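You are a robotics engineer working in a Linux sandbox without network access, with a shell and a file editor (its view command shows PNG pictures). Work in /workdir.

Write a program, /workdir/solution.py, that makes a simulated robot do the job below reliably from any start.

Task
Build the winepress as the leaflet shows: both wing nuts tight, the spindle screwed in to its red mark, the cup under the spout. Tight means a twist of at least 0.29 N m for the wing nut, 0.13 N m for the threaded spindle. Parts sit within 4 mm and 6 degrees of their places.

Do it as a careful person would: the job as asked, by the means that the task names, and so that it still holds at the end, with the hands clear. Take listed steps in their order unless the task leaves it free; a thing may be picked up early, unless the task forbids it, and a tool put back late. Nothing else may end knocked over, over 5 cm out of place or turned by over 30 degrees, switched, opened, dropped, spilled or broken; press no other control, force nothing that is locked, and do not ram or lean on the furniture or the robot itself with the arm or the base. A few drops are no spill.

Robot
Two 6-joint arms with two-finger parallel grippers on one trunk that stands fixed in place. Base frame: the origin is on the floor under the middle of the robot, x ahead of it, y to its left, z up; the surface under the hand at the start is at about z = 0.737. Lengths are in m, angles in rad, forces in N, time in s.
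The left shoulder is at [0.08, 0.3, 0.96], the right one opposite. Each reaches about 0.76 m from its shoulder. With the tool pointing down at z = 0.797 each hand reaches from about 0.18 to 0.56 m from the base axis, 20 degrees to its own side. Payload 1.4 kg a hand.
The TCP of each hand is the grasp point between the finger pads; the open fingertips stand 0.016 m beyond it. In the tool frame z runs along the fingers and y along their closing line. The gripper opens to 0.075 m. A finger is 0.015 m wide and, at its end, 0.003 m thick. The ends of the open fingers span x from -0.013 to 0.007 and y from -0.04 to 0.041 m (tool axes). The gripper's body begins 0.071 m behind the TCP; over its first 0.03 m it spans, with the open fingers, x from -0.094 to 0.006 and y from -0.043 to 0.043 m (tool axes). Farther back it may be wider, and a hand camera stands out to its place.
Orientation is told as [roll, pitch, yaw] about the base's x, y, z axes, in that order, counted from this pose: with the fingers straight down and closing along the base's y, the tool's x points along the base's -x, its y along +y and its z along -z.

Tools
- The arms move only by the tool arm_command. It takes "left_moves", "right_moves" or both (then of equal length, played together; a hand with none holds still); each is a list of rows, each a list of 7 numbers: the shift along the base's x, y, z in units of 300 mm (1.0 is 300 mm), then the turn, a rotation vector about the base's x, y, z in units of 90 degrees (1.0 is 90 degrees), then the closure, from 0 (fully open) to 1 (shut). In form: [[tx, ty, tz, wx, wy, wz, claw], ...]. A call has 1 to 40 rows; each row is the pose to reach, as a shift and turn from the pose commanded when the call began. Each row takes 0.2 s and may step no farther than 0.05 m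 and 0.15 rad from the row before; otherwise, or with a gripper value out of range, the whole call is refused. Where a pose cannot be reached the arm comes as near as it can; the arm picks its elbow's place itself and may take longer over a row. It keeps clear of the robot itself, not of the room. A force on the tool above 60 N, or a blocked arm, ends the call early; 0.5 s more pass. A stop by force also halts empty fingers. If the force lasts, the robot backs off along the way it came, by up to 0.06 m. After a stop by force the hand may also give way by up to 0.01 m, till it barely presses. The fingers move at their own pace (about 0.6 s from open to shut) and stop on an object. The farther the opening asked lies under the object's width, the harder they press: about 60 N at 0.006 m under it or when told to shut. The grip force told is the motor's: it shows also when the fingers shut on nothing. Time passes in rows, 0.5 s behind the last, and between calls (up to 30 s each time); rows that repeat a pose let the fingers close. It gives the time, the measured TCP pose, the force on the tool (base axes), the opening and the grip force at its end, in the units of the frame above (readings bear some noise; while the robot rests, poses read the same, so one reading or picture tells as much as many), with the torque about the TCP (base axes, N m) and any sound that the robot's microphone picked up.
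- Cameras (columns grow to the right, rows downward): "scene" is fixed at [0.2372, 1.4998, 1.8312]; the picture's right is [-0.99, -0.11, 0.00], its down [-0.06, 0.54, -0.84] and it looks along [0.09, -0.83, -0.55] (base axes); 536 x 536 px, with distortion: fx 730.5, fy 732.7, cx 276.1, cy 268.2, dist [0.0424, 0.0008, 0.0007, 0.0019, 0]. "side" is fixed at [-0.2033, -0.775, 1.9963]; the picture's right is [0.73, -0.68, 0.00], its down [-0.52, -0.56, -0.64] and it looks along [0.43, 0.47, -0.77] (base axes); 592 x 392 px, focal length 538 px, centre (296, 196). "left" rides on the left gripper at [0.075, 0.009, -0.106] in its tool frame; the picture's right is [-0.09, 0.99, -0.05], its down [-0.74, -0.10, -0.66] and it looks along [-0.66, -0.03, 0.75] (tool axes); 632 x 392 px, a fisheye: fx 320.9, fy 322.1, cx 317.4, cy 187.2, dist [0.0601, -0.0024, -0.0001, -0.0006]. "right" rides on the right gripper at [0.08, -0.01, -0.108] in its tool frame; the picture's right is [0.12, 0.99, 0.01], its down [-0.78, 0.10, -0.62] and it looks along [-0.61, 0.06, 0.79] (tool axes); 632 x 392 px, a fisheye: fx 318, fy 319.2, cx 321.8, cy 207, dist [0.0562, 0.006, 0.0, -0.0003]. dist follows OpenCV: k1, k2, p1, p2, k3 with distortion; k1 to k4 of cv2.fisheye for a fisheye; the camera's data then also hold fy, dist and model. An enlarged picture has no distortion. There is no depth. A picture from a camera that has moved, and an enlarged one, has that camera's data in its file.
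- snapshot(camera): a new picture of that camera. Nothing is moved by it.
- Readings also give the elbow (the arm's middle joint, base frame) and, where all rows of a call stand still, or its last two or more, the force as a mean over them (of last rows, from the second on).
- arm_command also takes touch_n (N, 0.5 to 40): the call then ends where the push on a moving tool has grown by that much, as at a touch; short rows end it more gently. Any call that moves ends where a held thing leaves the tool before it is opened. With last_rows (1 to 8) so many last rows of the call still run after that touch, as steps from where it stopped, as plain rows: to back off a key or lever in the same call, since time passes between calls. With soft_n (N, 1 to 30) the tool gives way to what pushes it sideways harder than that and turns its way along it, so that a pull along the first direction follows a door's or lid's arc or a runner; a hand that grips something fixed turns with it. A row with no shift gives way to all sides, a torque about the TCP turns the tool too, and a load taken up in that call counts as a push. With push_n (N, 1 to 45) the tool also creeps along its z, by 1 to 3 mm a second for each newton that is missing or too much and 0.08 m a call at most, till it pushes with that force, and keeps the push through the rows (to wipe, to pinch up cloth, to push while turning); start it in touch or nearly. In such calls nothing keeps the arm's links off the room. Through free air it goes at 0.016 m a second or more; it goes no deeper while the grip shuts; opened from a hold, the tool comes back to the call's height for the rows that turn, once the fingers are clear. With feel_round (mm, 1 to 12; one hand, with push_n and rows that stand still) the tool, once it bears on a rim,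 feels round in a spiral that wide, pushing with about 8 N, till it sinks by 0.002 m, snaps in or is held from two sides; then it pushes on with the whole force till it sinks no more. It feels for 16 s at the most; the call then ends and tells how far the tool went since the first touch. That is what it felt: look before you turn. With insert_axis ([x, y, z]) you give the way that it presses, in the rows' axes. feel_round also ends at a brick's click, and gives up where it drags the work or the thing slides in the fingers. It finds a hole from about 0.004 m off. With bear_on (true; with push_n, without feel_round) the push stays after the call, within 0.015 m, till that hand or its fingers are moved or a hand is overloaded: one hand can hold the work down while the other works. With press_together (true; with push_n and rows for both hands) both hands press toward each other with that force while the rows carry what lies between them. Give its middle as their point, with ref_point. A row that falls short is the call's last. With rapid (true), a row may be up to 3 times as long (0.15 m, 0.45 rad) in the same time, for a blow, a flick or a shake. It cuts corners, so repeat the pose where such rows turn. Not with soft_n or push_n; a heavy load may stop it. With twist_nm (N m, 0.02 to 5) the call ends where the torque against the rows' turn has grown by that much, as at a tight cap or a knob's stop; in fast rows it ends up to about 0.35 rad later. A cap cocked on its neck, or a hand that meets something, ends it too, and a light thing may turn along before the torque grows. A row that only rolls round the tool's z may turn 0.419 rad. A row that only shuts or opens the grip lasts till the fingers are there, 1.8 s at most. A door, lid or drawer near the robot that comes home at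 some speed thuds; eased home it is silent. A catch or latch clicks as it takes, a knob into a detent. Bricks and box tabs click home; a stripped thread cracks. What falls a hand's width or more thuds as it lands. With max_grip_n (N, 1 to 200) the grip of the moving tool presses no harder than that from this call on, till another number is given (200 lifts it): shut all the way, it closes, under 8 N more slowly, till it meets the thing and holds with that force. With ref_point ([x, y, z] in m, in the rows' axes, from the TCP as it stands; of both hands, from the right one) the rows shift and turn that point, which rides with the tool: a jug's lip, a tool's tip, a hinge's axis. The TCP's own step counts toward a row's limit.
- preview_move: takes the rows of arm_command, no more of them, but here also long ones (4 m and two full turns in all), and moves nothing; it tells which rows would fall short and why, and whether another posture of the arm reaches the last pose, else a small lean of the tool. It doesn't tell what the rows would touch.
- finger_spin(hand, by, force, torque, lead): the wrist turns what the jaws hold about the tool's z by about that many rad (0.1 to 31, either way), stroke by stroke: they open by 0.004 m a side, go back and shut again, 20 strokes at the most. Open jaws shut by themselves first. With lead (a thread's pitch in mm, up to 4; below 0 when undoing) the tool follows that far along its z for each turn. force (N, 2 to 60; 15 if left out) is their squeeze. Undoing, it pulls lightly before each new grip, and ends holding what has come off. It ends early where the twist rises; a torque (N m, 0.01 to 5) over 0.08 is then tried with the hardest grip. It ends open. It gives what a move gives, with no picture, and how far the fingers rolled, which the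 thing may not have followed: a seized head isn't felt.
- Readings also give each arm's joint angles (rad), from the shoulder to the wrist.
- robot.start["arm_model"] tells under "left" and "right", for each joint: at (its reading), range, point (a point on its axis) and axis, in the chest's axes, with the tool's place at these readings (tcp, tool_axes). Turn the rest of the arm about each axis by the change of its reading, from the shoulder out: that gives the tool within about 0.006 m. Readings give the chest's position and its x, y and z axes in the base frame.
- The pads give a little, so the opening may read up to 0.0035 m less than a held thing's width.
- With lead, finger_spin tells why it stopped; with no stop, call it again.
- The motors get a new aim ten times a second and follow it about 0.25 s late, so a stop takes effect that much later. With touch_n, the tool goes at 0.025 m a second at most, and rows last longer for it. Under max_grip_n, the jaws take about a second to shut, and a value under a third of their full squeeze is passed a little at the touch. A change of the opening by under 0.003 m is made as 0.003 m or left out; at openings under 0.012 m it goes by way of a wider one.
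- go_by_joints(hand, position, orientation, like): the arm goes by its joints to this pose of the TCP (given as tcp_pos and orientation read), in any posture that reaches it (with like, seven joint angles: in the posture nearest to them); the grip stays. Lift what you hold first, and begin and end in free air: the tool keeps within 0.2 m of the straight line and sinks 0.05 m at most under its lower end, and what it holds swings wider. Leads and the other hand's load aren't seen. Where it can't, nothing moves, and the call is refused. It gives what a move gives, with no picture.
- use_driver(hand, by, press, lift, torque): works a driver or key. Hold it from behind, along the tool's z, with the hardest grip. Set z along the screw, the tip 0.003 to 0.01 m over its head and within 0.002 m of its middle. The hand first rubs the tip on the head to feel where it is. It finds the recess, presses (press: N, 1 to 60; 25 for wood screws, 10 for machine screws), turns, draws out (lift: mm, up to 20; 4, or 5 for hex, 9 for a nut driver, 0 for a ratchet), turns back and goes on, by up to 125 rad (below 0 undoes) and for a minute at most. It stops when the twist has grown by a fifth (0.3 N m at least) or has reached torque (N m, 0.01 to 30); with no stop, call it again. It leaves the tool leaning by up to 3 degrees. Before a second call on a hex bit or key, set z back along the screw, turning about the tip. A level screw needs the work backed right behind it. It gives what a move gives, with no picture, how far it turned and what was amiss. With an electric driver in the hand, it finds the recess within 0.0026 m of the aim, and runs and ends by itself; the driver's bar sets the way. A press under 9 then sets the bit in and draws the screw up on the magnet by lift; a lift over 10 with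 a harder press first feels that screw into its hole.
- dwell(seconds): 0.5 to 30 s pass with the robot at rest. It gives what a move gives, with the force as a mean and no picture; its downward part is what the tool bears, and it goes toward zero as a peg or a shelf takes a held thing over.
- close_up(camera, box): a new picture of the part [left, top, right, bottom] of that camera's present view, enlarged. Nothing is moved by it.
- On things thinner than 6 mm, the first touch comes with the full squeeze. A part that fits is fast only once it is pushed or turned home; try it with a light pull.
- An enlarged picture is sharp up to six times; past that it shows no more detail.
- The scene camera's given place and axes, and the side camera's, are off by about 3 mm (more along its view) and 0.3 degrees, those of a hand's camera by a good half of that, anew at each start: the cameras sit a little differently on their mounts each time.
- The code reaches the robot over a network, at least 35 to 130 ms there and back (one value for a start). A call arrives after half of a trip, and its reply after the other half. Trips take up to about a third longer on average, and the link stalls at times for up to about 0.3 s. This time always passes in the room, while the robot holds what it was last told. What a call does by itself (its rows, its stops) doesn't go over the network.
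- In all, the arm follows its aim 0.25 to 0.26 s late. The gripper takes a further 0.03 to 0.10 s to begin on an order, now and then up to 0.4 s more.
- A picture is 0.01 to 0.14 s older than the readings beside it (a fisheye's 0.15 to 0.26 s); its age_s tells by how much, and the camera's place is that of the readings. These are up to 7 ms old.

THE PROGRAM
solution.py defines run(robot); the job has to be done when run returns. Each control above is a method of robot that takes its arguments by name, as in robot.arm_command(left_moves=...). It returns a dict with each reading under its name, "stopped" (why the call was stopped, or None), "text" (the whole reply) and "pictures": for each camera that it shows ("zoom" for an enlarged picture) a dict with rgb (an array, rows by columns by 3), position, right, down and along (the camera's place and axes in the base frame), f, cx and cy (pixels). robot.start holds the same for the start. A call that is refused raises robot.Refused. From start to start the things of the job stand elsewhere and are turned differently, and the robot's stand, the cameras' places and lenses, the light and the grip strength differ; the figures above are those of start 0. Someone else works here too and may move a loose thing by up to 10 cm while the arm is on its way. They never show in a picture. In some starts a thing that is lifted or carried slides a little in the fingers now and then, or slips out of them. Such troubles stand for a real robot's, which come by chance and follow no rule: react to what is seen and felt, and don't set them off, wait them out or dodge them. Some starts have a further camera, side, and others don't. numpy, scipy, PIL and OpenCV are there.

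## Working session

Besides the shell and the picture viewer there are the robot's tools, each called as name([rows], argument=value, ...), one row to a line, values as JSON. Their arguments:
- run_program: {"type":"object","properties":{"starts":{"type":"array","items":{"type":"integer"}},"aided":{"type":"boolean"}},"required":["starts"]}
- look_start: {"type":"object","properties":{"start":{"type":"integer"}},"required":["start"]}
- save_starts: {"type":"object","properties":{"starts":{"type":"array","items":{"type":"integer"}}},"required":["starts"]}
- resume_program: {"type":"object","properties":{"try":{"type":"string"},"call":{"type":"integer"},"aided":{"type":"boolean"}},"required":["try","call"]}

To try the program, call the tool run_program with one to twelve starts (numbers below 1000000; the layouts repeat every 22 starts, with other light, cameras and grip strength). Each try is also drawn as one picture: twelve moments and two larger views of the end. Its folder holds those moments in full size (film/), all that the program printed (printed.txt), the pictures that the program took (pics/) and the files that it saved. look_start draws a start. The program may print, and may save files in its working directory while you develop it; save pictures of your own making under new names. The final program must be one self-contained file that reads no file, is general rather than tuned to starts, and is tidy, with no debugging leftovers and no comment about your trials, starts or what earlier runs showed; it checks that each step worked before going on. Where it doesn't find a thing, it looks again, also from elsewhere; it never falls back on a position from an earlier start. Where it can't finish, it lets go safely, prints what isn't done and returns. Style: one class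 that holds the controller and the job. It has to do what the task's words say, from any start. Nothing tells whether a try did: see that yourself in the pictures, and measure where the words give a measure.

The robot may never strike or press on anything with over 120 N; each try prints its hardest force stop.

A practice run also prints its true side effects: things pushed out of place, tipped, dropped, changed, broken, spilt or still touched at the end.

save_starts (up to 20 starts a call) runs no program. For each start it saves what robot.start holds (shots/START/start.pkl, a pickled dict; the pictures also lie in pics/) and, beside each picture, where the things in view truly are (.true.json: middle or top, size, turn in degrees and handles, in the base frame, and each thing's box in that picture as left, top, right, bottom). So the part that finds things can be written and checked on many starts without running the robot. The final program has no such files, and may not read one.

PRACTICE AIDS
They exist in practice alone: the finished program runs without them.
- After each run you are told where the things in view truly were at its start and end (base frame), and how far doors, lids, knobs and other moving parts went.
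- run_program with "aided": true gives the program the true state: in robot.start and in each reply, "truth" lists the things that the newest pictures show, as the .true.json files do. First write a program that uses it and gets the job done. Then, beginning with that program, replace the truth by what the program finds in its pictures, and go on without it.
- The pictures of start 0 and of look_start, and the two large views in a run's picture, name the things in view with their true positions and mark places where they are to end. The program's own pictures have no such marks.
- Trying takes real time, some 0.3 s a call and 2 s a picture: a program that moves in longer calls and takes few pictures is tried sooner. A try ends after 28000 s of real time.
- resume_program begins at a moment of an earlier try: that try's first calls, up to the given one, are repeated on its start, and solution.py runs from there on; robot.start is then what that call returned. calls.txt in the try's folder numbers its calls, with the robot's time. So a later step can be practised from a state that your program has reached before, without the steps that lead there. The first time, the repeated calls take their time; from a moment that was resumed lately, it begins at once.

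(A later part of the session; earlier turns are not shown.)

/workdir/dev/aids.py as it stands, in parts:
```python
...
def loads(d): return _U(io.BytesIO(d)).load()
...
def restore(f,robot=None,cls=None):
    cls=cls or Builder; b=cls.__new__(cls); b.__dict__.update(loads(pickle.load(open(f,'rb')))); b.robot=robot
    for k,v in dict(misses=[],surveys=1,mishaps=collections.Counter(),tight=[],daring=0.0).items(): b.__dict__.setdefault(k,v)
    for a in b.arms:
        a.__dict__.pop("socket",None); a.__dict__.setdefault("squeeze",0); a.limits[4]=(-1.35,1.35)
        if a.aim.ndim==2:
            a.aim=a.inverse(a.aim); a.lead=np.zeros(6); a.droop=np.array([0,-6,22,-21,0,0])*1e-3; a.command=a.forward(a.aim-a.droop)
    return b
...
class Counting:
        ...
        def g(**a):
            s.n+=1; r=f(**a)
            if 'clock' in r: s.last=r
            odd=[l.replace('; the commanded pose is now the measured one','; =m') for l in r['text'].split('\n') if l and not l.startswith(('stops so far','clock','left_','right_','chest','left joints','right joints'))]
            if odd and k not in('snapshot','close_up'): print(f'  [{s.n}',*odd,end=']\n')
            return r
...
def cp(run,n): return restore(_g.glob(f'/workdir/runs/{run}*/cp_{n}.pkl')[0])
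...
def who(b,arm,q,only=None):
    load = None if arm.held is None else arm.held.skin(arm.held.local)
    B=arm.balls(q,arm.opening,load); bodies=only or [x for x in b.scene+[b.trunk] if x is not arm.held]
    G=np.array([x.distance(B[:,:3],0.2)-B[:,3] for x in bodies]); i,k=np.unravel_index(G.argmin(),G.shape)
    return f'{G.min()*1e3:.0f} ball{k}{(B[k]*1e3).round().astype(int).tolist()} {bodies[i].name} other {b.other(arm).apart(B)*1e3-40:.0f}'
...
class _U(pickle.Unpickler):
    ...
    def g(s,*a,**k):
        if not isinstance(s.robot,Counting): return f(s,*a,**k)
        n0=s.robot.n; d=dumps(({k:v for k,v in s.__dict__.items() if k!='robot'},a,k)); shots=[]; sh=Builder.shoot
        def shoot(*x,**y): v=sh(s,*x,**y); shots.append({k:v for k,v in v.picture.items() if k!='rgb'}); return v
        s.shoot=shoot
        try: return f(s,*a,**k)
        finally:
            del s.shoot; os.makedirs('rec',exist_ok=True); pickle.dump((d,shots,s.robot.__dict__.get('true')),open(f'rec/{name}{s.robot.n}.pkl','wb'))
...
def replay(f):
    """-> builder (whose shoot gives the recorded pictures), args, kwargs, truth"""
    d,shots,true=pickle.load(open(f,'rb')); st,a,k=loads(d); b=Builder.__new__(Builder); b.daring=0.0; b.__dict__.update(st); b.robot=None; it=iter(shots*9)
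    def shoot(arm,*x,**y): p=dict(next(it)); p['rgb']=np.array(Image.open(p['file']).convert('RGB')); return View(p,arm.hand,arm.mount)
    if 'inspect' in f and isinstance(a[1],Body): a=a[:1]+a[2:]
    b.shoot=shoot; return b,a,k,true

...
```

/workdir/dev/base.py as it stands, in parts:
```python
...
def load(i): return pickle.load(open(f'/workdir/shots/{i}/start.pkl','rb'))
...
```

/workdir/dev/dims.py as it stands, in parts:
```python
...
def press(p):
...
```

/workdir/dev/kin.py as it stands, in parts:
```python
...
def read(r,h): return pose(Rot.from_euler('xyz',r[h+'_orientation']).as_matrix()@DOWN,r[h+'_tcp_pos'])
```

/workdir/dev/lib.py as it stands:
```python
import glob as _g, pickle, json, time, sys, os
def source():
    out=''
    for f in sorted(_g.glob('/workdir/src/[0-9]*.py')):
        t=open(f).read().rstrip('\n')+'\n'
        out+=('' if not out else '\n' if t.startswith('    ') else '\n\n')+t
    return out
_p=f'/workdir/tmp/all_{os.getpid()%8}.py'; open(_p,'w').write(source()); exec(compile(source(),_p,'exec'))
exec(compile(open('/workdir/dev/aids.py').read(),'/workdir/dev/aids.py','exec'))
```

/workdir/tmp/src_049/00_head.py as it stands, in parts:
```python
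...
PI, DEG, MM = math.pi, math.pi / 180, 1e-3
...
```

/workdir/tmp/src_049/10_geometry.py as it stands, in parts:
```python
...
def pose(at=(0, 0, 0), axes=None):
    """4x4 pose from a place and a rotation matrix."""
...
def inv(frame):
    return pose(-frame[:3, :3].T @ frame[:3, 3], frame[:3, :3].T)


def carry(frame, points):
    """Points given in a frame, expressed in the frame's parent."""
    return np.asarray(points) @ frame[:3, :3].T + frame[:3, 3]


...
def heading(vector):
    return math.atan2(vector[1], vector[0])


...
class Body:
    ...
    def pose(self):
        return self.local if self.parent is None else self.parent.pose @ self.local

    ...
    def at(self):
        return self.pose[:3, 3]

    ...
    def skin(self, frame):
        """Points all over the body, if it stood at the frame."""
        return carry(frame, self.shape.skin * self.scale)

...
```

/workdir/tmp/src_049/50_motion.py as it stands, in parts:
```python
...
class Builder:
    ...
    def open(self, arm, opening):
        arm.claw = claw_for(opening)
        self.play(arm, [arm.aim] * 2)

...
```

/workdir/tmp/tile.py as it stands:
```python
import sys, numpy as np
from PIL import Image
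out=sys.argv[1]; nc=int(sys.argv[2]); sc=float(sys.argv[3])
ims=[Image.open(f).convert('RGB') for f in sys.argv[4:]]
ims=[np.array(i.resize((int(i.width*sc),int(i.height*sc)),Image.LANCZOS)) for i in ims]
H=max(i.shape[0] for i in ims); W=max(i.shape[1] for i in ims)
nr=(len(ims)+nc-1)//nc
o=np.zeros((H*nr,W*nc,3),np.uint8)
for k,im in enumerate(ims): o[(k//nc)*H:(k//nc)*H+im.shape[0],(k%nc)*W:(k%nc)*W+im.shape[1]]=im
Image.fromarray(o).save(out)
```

View /workdir/tmp/v.png

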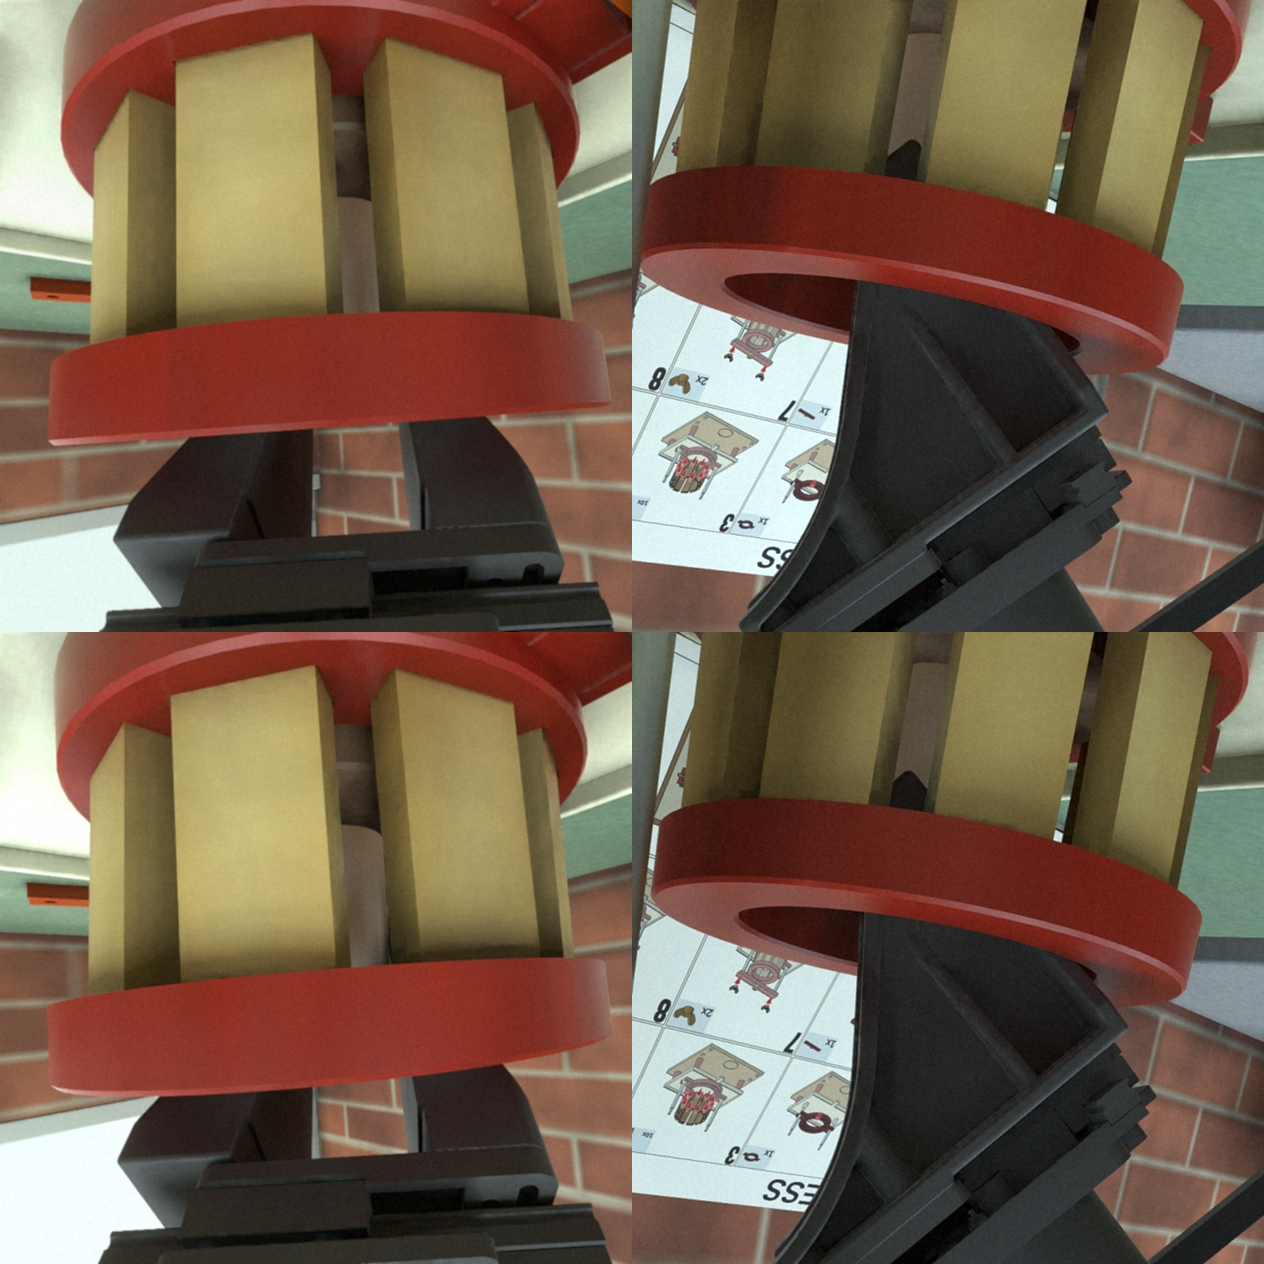

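```bash
cd /workdir; awk '/set stave 9/{f=1} f' runs/050_start33/log.txt | cut -c1-420 | awk '!/^   leg/ || /^   leg.*[0-9][0-9]\./' | head -60
```

```text
## set stave 9 real 1312: call 530 t=776.6
stave 1.34 0 [0.344, 0.075, 0.749]; plan stave -; 5.3 left 250 0 0;
  look539 l[0.5 0.9 1.1|-0.2 0.2 -0.5] stav[0.1 -0.0 -1.1|-0.0 -0.1 -0.0] 57/60
  look541 l[0.4 -0.0 0.3|-0.0 0.1 0.0] stav[0.1 -0.0 0.3|0.0 -0.1 -0.0] 60/61
Trying to set stave 10: the left hand meets something.
## FAIL: call 542 t=810.2
61 64 44 52 64 57 60 54 55 57 top ring 1.52 0 [0.585, 0.188, 0.752]; beam 1.47 0 [0.608, -0.478, 0.756]; plate 1.38 0 [0.514, 0.396, 0.773]; block 1.64 0 [0.397, -0.524, 0.762]; stave 1.3 0 [0.344, 0.076, 0.749]; wing nut 1.39 0 [0.325, -0.209, 0.751]; wing nut 1.32 0.68 [0.35, -0.11, 0.752]; spindle 1.16 0.04 [0.397, -0.411, 0.752]; cup 1.32 0 [0.315, -0.0, 0.766];    leg [-5.48  3.5   3.2 ]
stave 1.36 0 [0.345, 0.075, 0.749]; plan stave -; 5.2 right 250 0 0;
  look577 r[0.1 -2.2 2.5|0.6 0.0 -0.0] stav[-0.0 -0.0 -1.5|-0.1 0.2 -0.0] 47/53 47/54 48/54
  look579 r[-0.7 -0.2 -0.1|0.1 -0.2 0.1] stav[0.2 0.0 0.1|-0.0 -0.3 0.0] 51/59 49/58 50/59
closed 24.8 39.6 [-0.6 0.3 -4.1|-0.1 -0.3 0.4]
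in hand [-0.2 0.1 -4.1|0.0 -0.1 0.3]
  look588 r[0.2 -1.6 0.1|0.3 0.1 0.2] 72/72
  [592 heard: thud, thud]
stave 1.23 0.43 [0.23, -0.341, 0.781]; plan stave 1.5 right 0 15 0; -;
  look601 r[1.1 2.0 0.4|-0.3 0.4 0.1] stav[18.9 -1.2 -0.1|-0.2 0.1 0.6] 44/69 57/70
  look603 r[-0.4 0.0 0.6|-0.1 -0.1 0.4] stav[2.1 -0.9 -0.0|0.0 0.0 0.1] 49/60 48/59 45/59
closed 0.0 9.9 [-1.8 1.5 -0.6|-0.3 -0.2 -0.3]
Trying to set stave 10: the stave is not properly between the fingers.
## FAIL: call 607 t=962.3
61 60 48 60 58 61 55 55 50 55 top ring 1.55 0 [0.585, 0.188, 0.752]; beam 1.48 0 [0.608, -0.478, 0.756]; plate 1.43 0 [0.513, 0.397, 0.773]; block 1.6 0 [0.397, -0.524, 0.762]; wing nut 1.49 0 [0.325, -0.209, 0.751]; wing nut 1.34 0.71 [0.35, -0.11, 0.752]; spindle 1.18 0.05 [0.398, -0.411, 0.752]; cup 1.38 0 [0.315, 0.001, 0.766]; Trying to set stave 10: no stave is found.
## FAIL: call 634 t=1001.7
61 63 55 63 65 59 57 55 52 56 top ring 1.54 0 [0.586, 0.188, 0.752]; beam 1.49 0 [0.607, -0.478, 0.756]; plate 1.44 0 [0.513, 0.397, 0.773]; block 1.62 0 [0.397, -0.524, 0.762]; stave 0.81 0.68 [0.869, 0.509, 0.781]; wing nut 1.51 0 [0.325, -0.209, 0.751]; wing nut 1.26 0.77 [0.351, -0.11, 0.751]; spindle 1.21 0.0 [0.396, -0.411, 0.753]; cup 1.4 0 [0.315, 0.0, 0.766]; Trying to set stave 10: the stave is out of reach
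## FAIL: call 659 t=1067.4
61 66 52 60 64 58 56 54 52 54 top ring 1.53 0 [0.586, 0.188, 0.752]; beam 1.47 0 [0.608, -0.478, 0.756]; plate 1.39 0 [0.514, 0.396, 0.773]; block 1.62 0 [0.396, -0.524, 0.762]; wing nut 1.38 0 [0.325, -0.209, 0.751]; wing nut 1.32 0.67 [0.35, -0.11, 0.751]; spindle 1.24 0.0 [0.396, -0.411, 0.753]; cup 1.32 0 [0.315, 0.0, 0.766]; Trying to set stave 10: no stave is found.
## FAIL: call 684 t=1133.6
61 62 50 54 59 62 59 53 59 57 top ring 1.57 0 [0.586, 0.188, 0.752]; beam 1.49 0 [0.608, -0.478, 0.756]; plate 1.35 0 [0.513, 0.397, 0.773]; block 1.62 0 [0.397, -0.525, 0.762]; wing nut 1.46 0 [0.325, -0.209, 0.751]; wing nut 1.25 0.73 [0.35, -0.11, 0.751]; spindle 1.17 0.11 [0.397, -0.411, 0.752]; cup 1.26 0.0 [0.315, -0.0, 0.766]; Trying to set stave 10: no stave is found.
## FAIL: call 710 t=1201.1
```

```bash
cd /workdir && grep -n "^def " dev/aids.py dev/lib.py | cut -c1-150; cat > tmp/t51.py <<'EOF'
exec(open('/workdir/dev/lib.py').read())
b=cp('050_start33',542)
print(b.bounds, b.press.at, heading(b.press.pose[:3,0])/DEG)
print(carry(b.press.pose,np.array([[b.bounds[0,0],y,0] for y in (-0.6,-0.3,0,0.3,0.6)])))
EOF
python3 tmp/t51.py; ls runs/050_start33 | tr '\n' ' ' | cut -c1-1500; ls runs/050_start33/pics | tail -150 | head -60 | tr '\n' ' '
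```

```text
dev/aids.py:4:def draw(view,outlines,sc=1):
dev/aids.py:13:def tile(ims,nc,f='/workdir/tmp/m1.png'):
dev/aids.py:18:def truth(i):
dev/aids.py:23:def tw(t): return np.r_[t[:3]/MM,t[3:]/DEG].round(1)
dev/aids.py:27:def survey_of(i):
dev/aids.py:31:def true_scale(i):
dev/aids.py:35:def true_world(i):
dev/aids.py:49:def dumps(o): f=io.BytesIO(); _P(f).dump(o); return f.getvalue()
dev/aids.py:50:def loads(d): return _U(io.BytesIO(d)).load()
dev/aids.py:51:def dump(b): return dumps({k:v for k,v in b.__dict__.items() if k!='robot'})
dev/aids.py:52:def restore(f,robot=None,cls=None):
dev/aids.py:60:def why(b,arm,T,opening,ignore=()):
dev/aids.py:80:def mark(b,label):
dev/aids.py:82:def begin(robot,cp=None):
dev/aids.py:87:def _look2(s,views,doubts,marks=(),reach=0.005,sure=0.45):
dev/aids.py:94:def tw(t): return '['+' '.join(f'{x:.1f}' for x in t[:3]/MM)+'|'+' '.join(f'{x:.1f}' for x in t[3:]/DEG)+']'
dev/aids.py:95:def pic(run,n):
dev/aids.py:97:def cp(run,n): return restore(_g.glob(f'/workdir/runs/{run}*/cp_{n}.pkl')[0])
dev/aids.py:98:def plot(series,W=1250,H=130,lim=None,label=''):
dev/aids.py:104:def resync(b,n):
dev/aids.py:108:def topview(b,extra=(),px=420):
dev/aids.py:112:def who(b,arm,q,only=None):
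dev/aids.py:128:def _ga2(s,k):
dev/aids.py:138:def recorded(name):
dev/aids.py:150:def replay(f):
dev/aids.py:157:def rezero(b):
dev/aids.py:159:def views_of(i):
dev/aids.py:162:def chartpic(c,layer=1):
dev/lib.py:2:def source():
[[-0.55 -0.64]
 [ 0.44  0.64]] [ 0.54 -0.08  0.74] 4.244563757057927
[[ 0.03 -0.72  0.74]
 [ 0.01 -0.42  0.74]
 [-0.01 -0.12  0.74]
 [-0.03  0.18  0.74]
 [-0.06  0.48  0.74]]
calls.txt cp_107.pkl cp_122.pkl cp_177.pkl cp_223.pkl cp_26.pkl cp_269.pkl cp_348.pkl cp_36.pkl cp_396.pkl cp_427.pkl cp_460.pkl cp_492.pkl cp_530.pkl cp_542.pkl cp_607.pkl cp_634.pkl cp_659.pkl cp_684.pkl cp_710.pkl film film.png log.txt look100.jpg look103.jpg look107.jpg look113.jpg look115.jpg look121.jpg look152.jpg look154.jpg look158.jpg look164.jpg look168.jpg look172.jpg look177.jpg look182.jpg look184.jpg look188.jpg look194.jpg look200.jpg look206.jpg look212.jpg look215.jpg look218.jpg look223.jpg look228.jpg look230.jpg look234.jpg look240.jpg look245.jpg look250.jpg look256.jpg look259.jpg look262.jpg look265.jpg look269.jpg look275.jpg look277.jpg look283.jpg look289.jpg look29.jpg look295.jpg look299.jpg look302.jpg look306.jpg look31.jpg look311.jpg look316.jpg look318.jpg look326.jpg look327.jpg look333.jpg look336.jpg look340.jpg look343.jpg look348.jpg look35.jpg look354.jpg look356.jpg look362.jpg look368.jpg look373.jpg look377.jpg look383.jpg look387.jpg look391.jpg look396.jpg look400.jpg look402.jpg look407.jpg look414.jpg look418.jpg look422.jpg look427.jpg look432.jpg look434.jpg look440.jpg look444.jpg look448.jpg look451.jpg look455.jpg look460.jpg look464.jpg look466.jpg look472.jpg look478.jpg look483.jpg look487.jpg look492.jpg look497.jpg look499.jpg look504.jpg look510.jpg look514.jpg look518.jpg look522.jpg look525.jpg look530.jpg look539.jpg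 look541.jpg look577.jpg look579.jpg look588.jpg look601.jpg look603.jpg look66.jpg look68.jpg look74
553_zoom.json 553_zoom.png 554_zoom.json 554_zoom.png 557_zoom.json 557_zoom.png 558_zoom.json 558_zoom.png 561_zoom.json 561_zoom.png 562_zoom.json 562_zoom.png 565_zoom.json 565_zoom.png 566_zoom.json 566_zoom.png 568_zoom.json 568_zoom.png 569_zoom.json 569_zoom.png 573_zoom.json 573_zoom.png 574_zoom.json 574_zoom.png 578_left.json 578_left.png 580_left.json 580_left.png 584_left.json 584_left.png 586_left.json 586_left.png 593_left.json 593_left.png 595_left.json 595_left.png 597_left.json 597_left.png 600_left.json 600_left.png 602_left.json 602_left.png 605_right.json 605_right.png 607_right.json 607_right.png 609_right.json 609_right.png 611_right.json 611_right.png 613_right.json 613_right.png 617_left.json 617_left.png 619_left.json 619_left.png 624_right.json 624_right.png 626_right.json 626_right.png 
```

```bash
cd /workdir && sed -n '/^class Chart/,$p' src/30_vision.py; cat > tmp/t51.py <<'EOF'
exec(open('/workdir/dev/lib.py').read())
import glob
np.set_printoptions(precision=3,suppress=True)
seen=set()
for f in sorted(glob.glob('/workdir/runs/0[45]*/cp_26.pkl'))[::-1]+sorted(glob.glob('/workdir/state/survey*.pkl')):
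    key=f.split('start')[-1] if 'start' in f else f
    if key in seen: continue
    seen.add(key)
    try: b=restore(f)
    except Exception as e: continue
    xs=[(carry(inv(b.press.pose),t.skin(t.pose))[:,0].min(),t.name) for t in b.things]
    print(key.split('/')[0] or key[15:-4], b.bounds.ravel(), 'press',b.press.at[:2], round(heading(b.press.pose[:3,0])/DEG), 'front x', round(float((b.press.at@b.press.pose[:3,0])+b.bounds[0,0]),3), 'nearest thing', round(min(xs)[0]-b.bounds[0,0],3))
EOF
python3 tmp/t51.py | sed 's/  */ /g'
```

```text
class Chart:
    """The tones that several views show in the cells of a grid, at the table's height and in layers above it."""

    CELL, LAYER, CORNER, COUNTS = 0.004, 0.01, np.array([0.0, -1.0]), (280, 500)

    def __init__(self, views, level, hidden):
        cells = np.stack(np.mgrid[:9, :self.COUNTS[0], :self.COUNTS[1]], -1).reshape(-1, self.COUNTS[1], 3)
        points = np.dstack([cells[..., 1:] * self.CELL + self.CORNER, cells[..., 0] * self.LAYER + level])
        tones, total = np.zeros(points.shape), np.zeros(points.shape[:2])
        for view in views:
            coarse = np.stack(np.mgrid[2:view.size[1]:4, 2:view.size[0]:4][::-1], -1)
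            clear = np.isinf(cast(view.sees(hidden), view.eye, view.rays(coarse.reshape(-1, 2)))[0])
            clear = cv2.erode(clear.reshape(coarse.shape[:2]).astype(np.float32), np.ones((3, 3)))
            clear = cv2.resize(clear, tuple(view.size)) * (view.rgb.max(-1) > 6)
            clear *= np.clip(-cv2.blur(np.minimum(view.tones[..., 0], 0), (45, 45)) / 0.2, 0.3, 1) ** 2  # less in glare
            pixels = view.project(points)
            weight = view.sample(pixels, clear) * view.inside(pixels) * (0.5 / norm(points - view.eye, axis=-1)) ** 4
            seen = view.sample(pixels, view.tones)
            ground = seen[80:190, 120:360][weight[80:190, 120:360] > 0]
            if len(ground) > 300:
                green = np.median(ground[ground[:, 0] <= np.percentile(ground[:, 0], 60)], 0)
                tones, total = tones + (seen - green) * weight[..., None], total + weight
        shape = (9, *self.COUNTS, -1)
        self.tones, self.known = (tones / (total[..., None] + 1e-6)).reshape(shape), np.minimum(total / 0.03, 1).reshape(shape)
        self.places = points[:self.COUNTS[0]]
        for within in (0.15, 0.1, 0.1):  # tones count from the green round about, whatever the light there
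            self.green = (norm(self.tones[0], axis=-1) < within) & (self.known[0, ..., 0] > 0.1)
            sums = cv2.GaussianBlur(moments(self.tones[0], self.green[..., None]), (0, 0), 9)
            self.tones -= sums[..., :3] / (sums[..., 4:] + 0.1)
        self.range = np.ones(self.COUNTS, bool)  # the cells that are to be searched
        self.open = np.ones(self.COUNTS, bool)  # the cells that nothing known takes up

    def top(self):
        """Places on the green table top."""
        mask = cv2.morphologyEx(self.green.astype(np.uint8), cv2.MORPH_OPEN, np.ones((9, 9), np.uint8))
        _, labels, stats, middles = cv2.connectedComponentsWithStats(mask)
        large = (stats[:, cv2.CC_STAT_AREA] > 600) & (np.abs(middles[:, 0] * self.CELL + self.CORNER[1]) < 0.7)
        return self.places[large[labels] & (mask > 0)]

    def erase(self, cells):
        self.open &= ~cells
        self.known[:, cells] = 0

    def under(self, body, margin):
        """The cells that a body covers."""
        cells = norm(self.places - body.middle, axis=-1) < body.radius + margin
        cells[cells] = body.distance(self.places[cells] + 0.006 * UP, margin) < margin
        return cells

    def guesses(self, name, rest, scale, count):
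        """The likeliest (score, pose) pairs of a part that lies in the open cells."""
        part = Body(name, SHAPES[name], rest, scale=scale)
        rng, skin = np.random.default_rng(0), part.skin(part.pose)
        points = rng.choice(skin[skin[:, 2] < 0.085], 150) + rng.normal(0, 0.005 + 0.08 * part.radius, (150, 3))
        depth, paint, _ = cast([part], 5 * UP, unit(points - 5 * UP))
        low = depth > 4.905
        points, paint = points[low], paint[low]
        layers = np.round(np.clip((5 - depth[low]) / self.LAYER, 0, 8)).astype(int)
        due = contrast(TONES[np.where(paint > 0, paint, PAINT["green"])] - TONES[PAINT["green"]])
        # Beside the part, the table shows in at least one of the layers up to the part's height.
        greenest = norm(self.tones[:layers.max() + 1], axis=-1).argmin(0)[None, ..., None]
        seen = moments(contrast(self.tones), self.known)
        seen = np.r_[seen, np.take_along_axis(seen, greenest, 0)].reshape(-1, 5)
        layers[paint == 0] = 9
        stride = 1 + int(part.radius / 0.065)
        busy = cv2.blur(self.known[0, ..., 0] * ~self.green, (int(1.5 * part.radius / self.CELL),) * 2) > 0.03
        cells = np.argwhere((self.range & self.open & busy)[::stride, ::stride]) * stride
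        period = PERIOD.get(name, PI)
        yaws = np.arange(0, period + 1e-6, np.clip(0.012 / part.radius, 0.12, 0.5)) - period / 2
        scores, strides = np.zeros((len(yaws), len(cells))), np.array([self.COUNTS[1], 1])
        for row, yaw in enumerate(yaws):
            steps = np.round(carry(turn(z=yaw), points)[:, :2] / self.CELL).astype(int) @ strides
            pattern = seen.take((cells @ strides)[:, None] + steps + layers * self.green.size, 0, mode="clip")
            on, beside = [(points_of / points_of.sum()).astype(np.float32) @ pattern for points_of in (paint > 0, paint == 0)]
            bare = self.green.take((cells @ strides)[:, None] + steps[paint > 0], mode="clip").mean(1)
            scores[row] = (agreement(pattern, due) * (on[:, 4] * beside[:, 4]) ** 0.3 * (1 - bare ** 2)
                           - 0.3 * norm(beside[:, :2], axis=1) / (beside[:, 4] + 1e-3))
        found = []
        while len(found) < count and scores.size and scores.max() > 0.1:
            row, best = np.unravel_index(scores.argmax(), scores.shape)
            found.append((scores.max(), pose(self.places[tuple(cells[best])]) @ turn(z=yaws[row]) @ part.local))
            near = norm(cells - cells[best], axis=1) * self.CELL < 0.01 + 0.4 * part.radius
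            scores[np.ix_(np.abs(wrap(yaws - yaws[row], period + 1e-6)) <= period / 8, near)] = 0
        return found
41 [-0.259 -0.638 0.45 0.638] press [ 0.52 -0.022] 7 front x 0.255 nearest thing -0.007
40 [-0.259 -0.637 0.447 0.637] press [ 0.513 -0.083] -3 front x 0.257 nearest thing 0.04
33 [-0.55 -0.636 0.445 0.636] press [ 0.536 -0.08 ] 4 front x -0.022 nearest thing 0.312
32 [-0.265 -0.636 0.443 0.636] press [ 0.616 -0.001] -3 front x 0.349 nearest thing 0.022
39 [-0.263 -0.637 0.445 0.637] press [ 0.543 -0.068] 4 front x 0.273 nearest thing 0.04
30 [-0.266 -0.637 0.441 0.637] press [0.6 0.026] 3 front x 0.334 nearest thing 0.025
29 [-0.261 -0.639 0.445 0.639] press [0.549 0.121] 5 front x 0.296 nearest thing 0.026
45 [-0.267 -0.635 0.443 0.635] press [0.592 0.011] -6 front x 0.321 nearest thing 0.025
28 [-0.261 -0.637 0.441 0.637] press [ 0.594 -0.068] 3 front x 0.329 nearest thing 0.029
31 [-0.263 -0.638 0.445 0.638] press [0.563 0.006] 6 front x 0.297 nearest thing -0.012
26 [-0.261 -0.638 0.446 0.638] press [ 0.6 -0.007] 6 front x 0.335 nearest thing 0.012
25 [-0.267 -0.64 0.441 0.64 ] press [ 0.607 -0.104] 0 front x 0.339 nearest thing 0.027
23 [-0.266 -0.637 0.444 0.637] press [0.593 0.011] -6 front x 0.323 nearest thing 0.022
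44 [-0.259 -0.634 0.447 0.634] press [ 0.519 -0.055] 3 front x 0.256 nearest thing 0.03
37 [-0.265 -0.636 0.445 0.636] press [ 0.6 -0.181] -7 front x 0.353 nearest thing 0.027
24 [-0.263 -0.637 0.445 0.637] press [ 0.583 -0.076] -6 front x 0.324 nearest thing 0.0
survey0 [-0.259 -0.635 0.449 0.635] press [ 0.518 -0.056] 3 front x 0.255 nearest thing 0.027
survey1 [-0.268 -0.637 0.442 0.637] press [0.591 0.011] -6 front x 0.32 nearest thing 0.025
survey10 [-0.266 -0.636 0.441 0.636] press [0.614 0. ] -3 front x 0.348 nearest thing 0.027
survey11 [-0.262 -0.638 0.446 0.638] press [ 0.536 -0.08 ] 4 front x 0.267 nearest thing 0.022
survey12 [-0.258 -0.64 0.452 0.64 ] press [ 0.456 -0.035] 1 front x 0.197 nearest thing 0.016
survey13 [-0.262 -0.645 0.454 0.645] press [ 0.511 -0.043] -3 front x 0.25 nearest thing 0.025
survey14 [-0.264 -0.639 0.45 0.639] press [ 0.54 -0.121] -7 front x 0.286 nearest thing 0.016
survey15 [-0.269 -0.638 0.444 0.638] press [ 0.601 -0.181] -7 front x 0.349 nearest thing 0.031
survey16 [-0.262 -0.637 0.445 0.637] press [ 0.54 -0.107] -3 front x 0.282 nearest thing 0.036
survey17 [-0.267 -0.639 0.447 0.639] press [ 0.544 -0.068] 5 front x 0.269 nearest thing 0.052
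survey2 [-0.273 -0.643 0.446 0.643] press [ 0.586 -0.076] -7 front x 0.318 nearest thing 0.005
survey3 [-0.266 -0.64 0.443 0.64 ] press [ 0.609 -0.104] 0 front x 0.344 nearest thing 0.013
survey4 [-0.264 -0.637 0.443 0.637] press [ 0.598 -0.007] 5 front x 0.331 nearest thing 0.018
survey5 [-0.263 -0.635 0.445 0.635] press [0.539 0.004] 0 front x 0.276 nearest thing 0.018
survey6 [-0.263 -0.638 0.439 0.638] press [ 0.595 -0.066] 3 front x 0.327 nearest thing 0.03
survey7 [-0.268 -0.639 0.447 0.639] press [0.55 0.121] 5 front x 0.289 nearest thing 0.032
survey8 [-0.267 -0.637 0.44 0.637] press [0.6 0.027] 3 front x 0.333 nearest thing 0.026
survey9 [-0.264 -0.639 0.445 0.639] press [0.563 0.007] 6 front x 0.296 nearest thing -0.009
```

```bash
cd /workdir && cat > tmp/t51.py <<'EOF'
exec(open('/workdir/dev/lib.py').read())
np.set_printoptions(precision=3,suppress=True)
b=cp('050_start33',542); a=b.arms[0]
print(a.force,a.lag/MM,a.droop,a.joints,a.aim,a.hand.at,b.table.at, carry(a.hand.pose,a.hand.shape.corners*MM)[:,2].min())
print(who(b,a,a.joints))
b,aa,k,tr=replay('/workdir/runs/050_start33/rec/sight541.pkl');a=b.arms[0]; print(a.force,a.lag/MM,a.droop,a.hand.at)
EOF
python3 tmp/t51.py | sed 's/  */ /g'; python3 tmp/tile.py tmp/v.png 2 1 runs/050_start33/look539.jpg runs/050_start33/look541.jpg; sed -n '538,543p' runs/050_start33/calls.txt
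```

```text
[ 0.4 -4.1 30.1] [ 4.139 -4.773 -13.571] [-0.004 -0.001 0.022 -0.027 -0.002 -0.003] [-0.662 0.746 1.642 0.78 0.006 -0.046] [-0.662 0.766 1.662 0.707 0.013 -0.047] [0.34 0.08 0.775] [ 0.536 -0.08 0.744] 0.7590107522602022
-4 ball6[353, 107, 761, 2] rack other 353
[-0.9 1.7 0.5] [-0.502 -0.109 0.587] [-0.004 -0.001 0.022 -0.027 -0.002 -0.003] [0.344 0.076 0.789]
538 806.4 s arm_command
539 806.5 s snapshot
540 808.3 s arm_command
541 808.4 s snapshot
542 810.2 s arm_command
543 814.5 s arm_command
```

View /workdir/tmp/v.png

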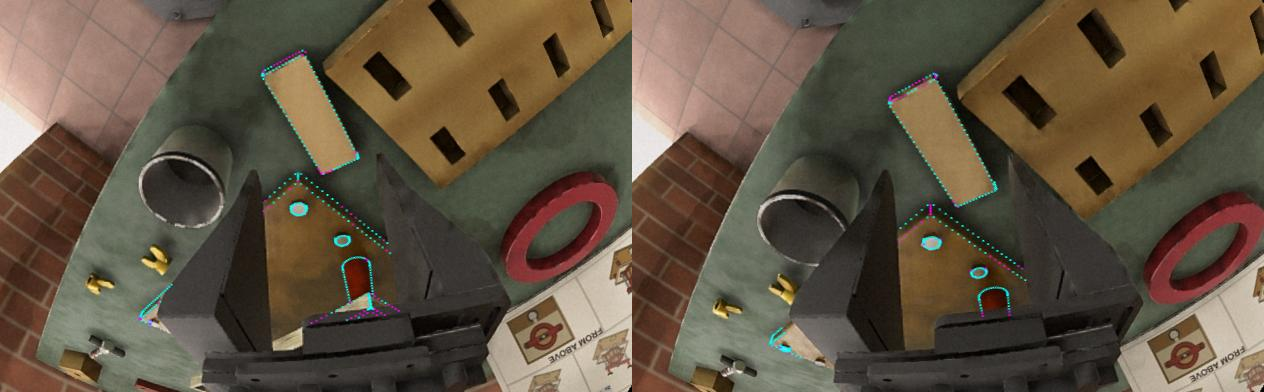

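```bash
cd /workdir && grep -B14 -A1 "index 0 is out" runs/050_start41/log.txt | grep -v '\^\^' | cut -c1-200 | tail -14; awk '/## screw in the spindle/{f=1} f' runs/050_start41/log.txt | cut -c1-220 | awk '!/^   leg/ || /^   leg.*[0-9][0-9]\./' | head -90
```

```text
## FAIL: call 949 t=1292.8
--
  File "solution.py", line 2248, in install
    move = self.fetch(parts, path)
  File "solution.py", line 1964, in fetch
    parts = [self.look_closer(self.plan(parts, ends).part or parts[0])]
  File "solution.py", line 1630, in look_closer
    found = self.find(part.name, views, chart, [part.pose], 0.8)
  File "solution.py", line 1503, in find
    guesses = fallen_guesses(name, scale, views, self.scene, chart) if may_have else []
  File "solution.py", line 851, in fallen_guesses
    depth = cast(scene, cells[0] + 20 * UP, unit(cells - cells[0] - 20 * UP))[0]
IndexError: index 0 is out of bounds for axis 0 with size 0
   leg [-4.47  1.57 -2.11]
## screw in the spindle real 4836: call 2185 t=3014.5
plan cup 1.1 right 0 38 1.5; -;
  look2189 r[-1.3 2.7 -0.8|-0.8 -0.2 -0.1] cup[-0.7 -0.6 -0.0|0.1 -0.1 0.2] 63/59
  look2191 r[0.8 0.2 0.0|-0.1 0.1 -0.0] cup[0.8 -0.2 0.0|0.0 -0.1 0.0] 61/61
closed 46.0 48.0 [0.9 -0.1 -0.8|0.1 0.3 -0.1]
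  look2197 r[0.0 0.0 0.0|0.0 0.0 0.0] cup[-1.6 0.3 2.1|-0.3 -3.6 -0.2] 61/61
in hand [2.1 -0.1 -4.3|0.6 -3.3 -0.1]
  look2203 r[1.7 1.0 -0.1|-0.1 0.0 -0.3] cup[-0.2 0.4 -1.6|-0.2 4.0 -0.1] 59/57
line up [0.6 0.3 -10.3|0.3 -3.7 0.2]
  look2209 r[0.3 -1.6 1.5|0.2 -0.0 0.0] cup[0.3 -0.0 -0.0|0.2 0.1 0.0] 56/56
line up [-0.1 2.5 2.1|0.1 -0.1 -0.1]
  look2215 r[0.3 0.2 0.4|-0.1 0.0 -0.1] cup[-0.4 -0.0 -0.0|-0.1 0.4 0.0] 57/58
line up [-0.0 -0.5 0.3|0.0 -0.2 -0.3]
  look2218 r[-0.0 2.2 -0.8|-0.4 -0.0 -0.2] cup[-0.3 0.1 0.2|0.4 -0.1 0.0] 56/57
line up [3.0 -1.4 -0.6|-0.4 -0.5 -0.6]
  look2223 r[0.1 -0.1 0.1|0.0 0.0 -0.0] cup[-0.1 0.1 0.0|0.2 0.2 0.0] 56/57
line up [0.2 -0.2 -0.2|-0.1 -0.1 -0.2]
  look2226 r[-0.6 -1.3 0.5|0.2 -0.0 0.1] cup[0.1 0.0 -0.1|0.2 -0.0 0.0] 57/56
seat [2.4 0.1 2.4|0.1 -0.7 0.0]
  look2229 r[1.2 -0.7 0.5|0.1 0.2 -0.1] cup[0.0 -0.1 -0.0|-0.2 0.1 0.0] 54/56
line up [0.6 2.4 -0.3|0.7 -0.3 0.1]
  look2235 r[-0.6 0.9 -0.1|-0.2 -0.1 0.1] cup[-0.1 0.0 0.1|0.0 -0.2 -0.0] 56/57
line up [0.3 -1.6 -0.3|-0.4 0.4 -0.2]
  look2241 r[0.5 0.8 -0.2|-0.2 0.0 -0.1] cup[-0.1 -0.0 -0.0|-0.0 0.3 0.0] 58/57
line up [0.4 -0.8 0.3|0.0 -0.0 -0.3]
  look2244 r[0.1 1.0 -0.4|-0.1 -0.0 -0.1] cup[-0.1 0.1 0.0|0.2 -0.3 -0.0] 55/57
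seat [1.8 1.7 3.4|0.3 -0.6 0.0]
  look2247 r[1.2 -0.3 0.3|0.1 0.2 -0.1] cup[0.3 -0.2 -0.0|-0.4 0.0 0.0] 55/56
line up [0.7 2.2 -0.5|0.8 -0.3 -0.1]
  look2252 r[-0.5 -0.2 0.0|0.0 -0.1 0.0] cup[-0.1 0.0 0.1|0.1 0.0 0.0] 54/57
line up [-0.7 0.5 -0.5|-0.1 0.2 0.2]
  look2255 r[-0.7 -0.2 -0.1|0.0 -0.1 0.0] cup[-0.1 0.1 -0.1|0.2 0.1 -0.0] 54/57
seat [1.9 0.8 3.6|0.3 -0.2 0.0]
  look2260 r[0.3 -0.7 0.8|0.1 0.1 0.2] cup[1.2 -3.0 0.7|-0.6 -0.2 0.0] 54/54
seat [3.4 -2.0 0.6|-0.2 -0.5 -0.0]
Trying to set the cup: the cup does not sit in its place.
## FAIL: call 2260 t=3084.3
61 65 57 62 49 64 63 53 51 62 54 62 62 52 61 53 45 block 1.58 0 [0.402, -0.468, 0.747]; cup 1.34 0 [0.409, -0.038, 0.762]; seat [4.2 -1.8 0.8|-0.1 -0.5 -0.0]
plan cup 1.2 right 0 43 1.5; -;
  look2290 r[0.3 1.9 -0.3|-0.4 0.1 -0.4] cup[0.0 0.1 -0.1|0.1 -0.1 0.3] 62/60
  look2292 r[0.5 -0.4 0.3|0.2 0.0 -0.0] cup[-0.1 -0.2 0.0|0.0 -0.1 0.1] 62/59
closed 47.0 48.0 [-2.4 0.8 0.2|-0.1 -0.3 0.1]
  look2298 r[0.0 0.0 0.0|0.0 0.0 0.0] cup[-6.9 -0.2 1.3|1.4 15.7 -0.3] 49/49
in hand [-3.6 -0.6 0.0|-0.9 15.4 1.2]
  look2304 r[1.1 1.5 -0.3|-0.2 0.1 -0.2] cup[-6.6 0.4 1.0|0.1 6.8 -0.2] 43/53
line up [5.8 -1.1 -13.5|-0.4 -5.9 0.2]
  look2310 r[0.4 -1.6 0.5|0.3 0.0 -0.6] cup[-0.9 0.1 -0.5|-0.0 2.2 -0.1] 49/51
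line up [-0.7 2.0 -0.2|0.7 -1.7 0.3]
  look2316 r[0.6 0.1 0.1|-0.1 0.1 -0.1] cup[-0.4 0.1 -0.2|0.1 0.1 -0.0] 48/48
line up [1.4 -0.6 0.9|-0.1 -0.4 -0.3]
  look2322 r[0.9 0.2 0.1|-0.3 0.3 -0.0] cup[0.0 -0.1 0.1|-0.3 -0.2 0.0] 50/50
line up [-0.2 0.1 0.1|0.1 0.0 -0.3]
  [2323 stopped in row 9 (right hand): the force on the tool passed its limit at 70 N (the readings are from after the stop); =m]
Trying to set the cup: the right arm was stopped on its way.
## FAIL: call 2324 t=3186.9
   leg [10.75  4.31  9.34]
  look2328 r[2.1 2.3 -0.2|-0.5 0.3 -0.3] cup[0.2 -0.3 1.4|-0.1 -4.5 0.2] 52/54
65 64 61 60 47 60 68 53 64 68 53 63 62 54 57 49 44 block 1.58 0 [0.403, -0.468, 0.747]; cup 1.4 0 [0.42, -0.028, 0.762]; seat [15.9 6.4 1.0|-0.1 -0.4 -0.0]
plan cup 1.2 right 0 48 1.5; -;
  look2363 r[1.1 1.9 -0.9|-0.4 0.1 -0.3] cup[0.2 -0.4 -0.2|-0.0 -0.0 1.5] 63/59
  look2365 r[0.3 0.3 -0.1|-0.0 0.0 -0.1] cup[-0.1 0.0 -0.3|-0.0 -0.1 0.0] 61/59
closed 47.0 48.0 [0.6 -0.2 -0.7|0.1 -0.1 0.1]
  look2369 r[0.0 0.0 0.0|0.0 0.0 0.0] cup[-3.5 -0.8 0.3|1.2 10.4 0.3] 34/34 29/29 31/31
in hand [-1.0 -1.4 0.2|-1.0 10.2 0.9]
  look2375 r[0.8 0.3 -0.0|-0.1 -0.1 -0.3] cup[-12.9 1.3 -1.3|-3.7 14.3 -0.8] 18/44 26/47 21/31
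line up [12.6 -0.4 -7.3|4.0 -13.8 0.9]
  [2376 stopped in row 8 (right hand): the force on the tool passed its limit at 89 N (the readings are from after the stop); =m]
Trying to set the cup: the right arm was stopped on its way.
## FAIL: call 2377 t=3283.8
  look2381 r[0.6 -0.0 1.2|-0.2 -0.1 -0.3] cup[-11.2 -1.2 3.3|0.4 12.4 1.1] 20/50 38/53 35/54
67 62 56 62 47 54 60 52 46 59 48 62 62 53 52 57 43 block 1.58 0 [0.403, -0.467, 0.747]; cup 1.35 0 [0.401, -0.033, 0.762]; seat [-4.2 4.1 1.2|-0.1 -0.3 -0.0]
plan cup 1.2 right 0 38 1.5; -;
  look2416 r[0.2 0.6 -1.0|-0.1 0.1 -0.2] cup[-1.0 0.1 -0.1|0.1 -0.0 0.7] 62/61
  look2418 r[0.6 1.4 -0.4|-0.2 0.1 -0.1] cup[0.5 -0.3 -0.2|0.0 0.0 -0.0] 59/56
closed 47.0 48.0 [0.7 -0.5 -0.4|0.1 0.1 0.0]
  look2423 r[0.0 0.0 0.0|0.0 0.0 0.0] cup[-0.6 0.4 1.0|0.6 0.8 -0.0] 67/67
in hand [0.2 -0.0 -1.5|-0.3 0.9 0.4]
  look2429 r[1.4 1.5 -0.6|-0.2 0.0 -0.2] cup[0.6 0.2 -0.1|0.1 -0.4 -0.0] 66/62
line up [-2.7 -0.3 -10.9|-0.0 0.8 0.5]
  look2432 r[0.0 0.1 0.1|0.0 -0.0 -0.0] cup[0.3 0.1 -0.0|0.4 -0.4 0.0] 61/60
line up [-0.3 -0.3 0.6|-0.5 0.6 -0.2]
  look2435 r[-0.5 0.7 -0.2|-0.1 -0.1 0.0] cup[-1.0 -0.2 -0.2|-0.5 0.4 0.0] 58/57
line up [1.3 0.7 -0.1|0.7 -0.6 0.2]
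  look2440 r[1.3 -0.2 0.5|-0.0 0.2 -0.2] cup[0.7 0.2 0.4|0.7 -0.1 0.0] 64/59
line up [0.1 -0.1 0.8|-0.5 0.1 -0.2]
  look2443 r[-1.1 -0.7 0.1|0.1 -0.2 0.1] cup[-0.2 0.1 -0.2|0.2 0.2 -0.0] 63/59
seat [0.9 -0.9 2.1|0.3 -0.2 0.0]
  look2447 r[0.1 -0.4 0.4|0.1 0.0 0.1] cup[-0.4 -0.5 0.7|0.6 -0.1 0.0] 59/59
seat [0.5 -1.4 0.7|0.9 -0.3 0.0]
## set the cup real 5326: call 2447 t=3389.1
```

```bash
cd /workdir; cat > tmp/t52.py <<'EOF'
exec(open('/workdir/dev/lib.py').read())
import glob
np.set_printoptions(precision=0,suppress=True,linewidth=200)
for run in sorted(glob.glob('/workdir/runs/04[89]_*')+glob.glob('/workdir/runs/050_*')):
    fs=sorted(glob.glob(run+'/rec/inspect*.pkl'),key=lambda g:int(g.split('inspect')[1][:-4]))
    last=-99; D=[];F=[];worst=[]
    for f in fs:
        n=int(f.split('inspect')[1][:-4])
        d,shots,true=pickle.load(open(f,'rb')); st,a,k=loads(d); arm=a[0]
        if not arm.held: continue
        if n-last>8: d0=arm.droop+arm.joints-arm.aim
        last=n; D.append(arm.droop-d0); F.append(arm.force); 
        if norm(arm.force)>8: worst.append(f'{n}{arm.held.name[:3]}:{norm(arm.force):.0f}')
    D=np.abs(D)*1000; F=norm(F,axis=1)
    print(run[-11:],len(D),'d90',np.percentile(D,90,0),'dmax',D.max(0),'F50,90',np.percentile(F,[50,90]),' '.join(worst[:9]))
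EOF
python3 tmp/t52.py | sed 's/  */ /g; s/\. / /g'
```

```text
048_start28 126 d90 [ 3 21 18 14 7 6.] dmax [ 4 27 31 42 12 11.] F50,90 [3 5.] 319sta:13 360sta:9 635sta:11 978win:13 1813spi:10
048_start29 65 d90 [ 1 9 17 9 10 4.] dmax [ 2 16 18 16 10 5.] F50,90 [3 7.] 136sta:8 446sta:9 485sta:11
048_start30 126 d90 [ 2 26 46 19 9 5.] dmax [22 48 76 43 27 26.] F50,90 [3 7.] 392sta:10 455sta:12 761pla:10 827bea:10 844bea:21 850bea:14 856bea:17 988bea:8
048_start45 136 d90 [ 3 10 16 12 8 6.] dmax [ 6 19 28 157 117 85.] F50,90 [3 6.] 278sta:16 284sta:20 481sta:12 658sta:9 694sta:13 1877spi:8
049_start29 102 d90 [ 2 13 23 10 4 5.] dmax [ 3 49 89 35 8 7.] F50,90 [3 6.] 337sta:14 373sta:13 449sta:11 476sta:10 508sta:9 694bea:11 737win:9
049_start30 99 d90 [ 2 13 23 11 4 5.] dmax [ 3 34 65 27 12 8.] F50,90 [3 6.] 
049_start32 102 d90 [ 3 11 25 14 8 4.] dmax [ 3 19 36 20 10 8.] F50,90 [3 6.] 380sta:8 416sta:11 808bea:10 1277win:9
049_start39 114 d90 [ 2 7 12 10 5 7.] dmax [ 3 11 24 27 10 9.] F50,90 [3 8.] 234sta:10 275sta:13 350sta:12 382sta:8 610sta:11 642sta:9 794bea:10 1377win:14 1381win:16
050_start32 107 d90 [ 2 13 16 12 4 4.] dmax [ 7 25 51 53 24 5.] F50,90 [3 6.] 419sta:8 822bea:10 874win:9 1044win:14 1050win:18
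050_start33 52 d90 [ 2 8 14 10 4 6.] dmax [ 5 10 17 16 5 10.] F50,90 [2 7.] 218sta:8 306sta:8 422sta:10 487sta:11
050_start40 89 d90 [ 2 12 34 43 6 7.] dmax [ 4 45 79 79 17 20.] F50,90 [2 6.] 105sta:13 471sta:9 723pla:12 732pla:13 738pla:19
050_start41 146 d90 [ 2 11 16 12 4 5.] dmax [ 4 19 28 18 6 6.] F50,90 [2 6.] 123sta:10 522sta:9 561sta:8 567sta:10 641sta:11
```

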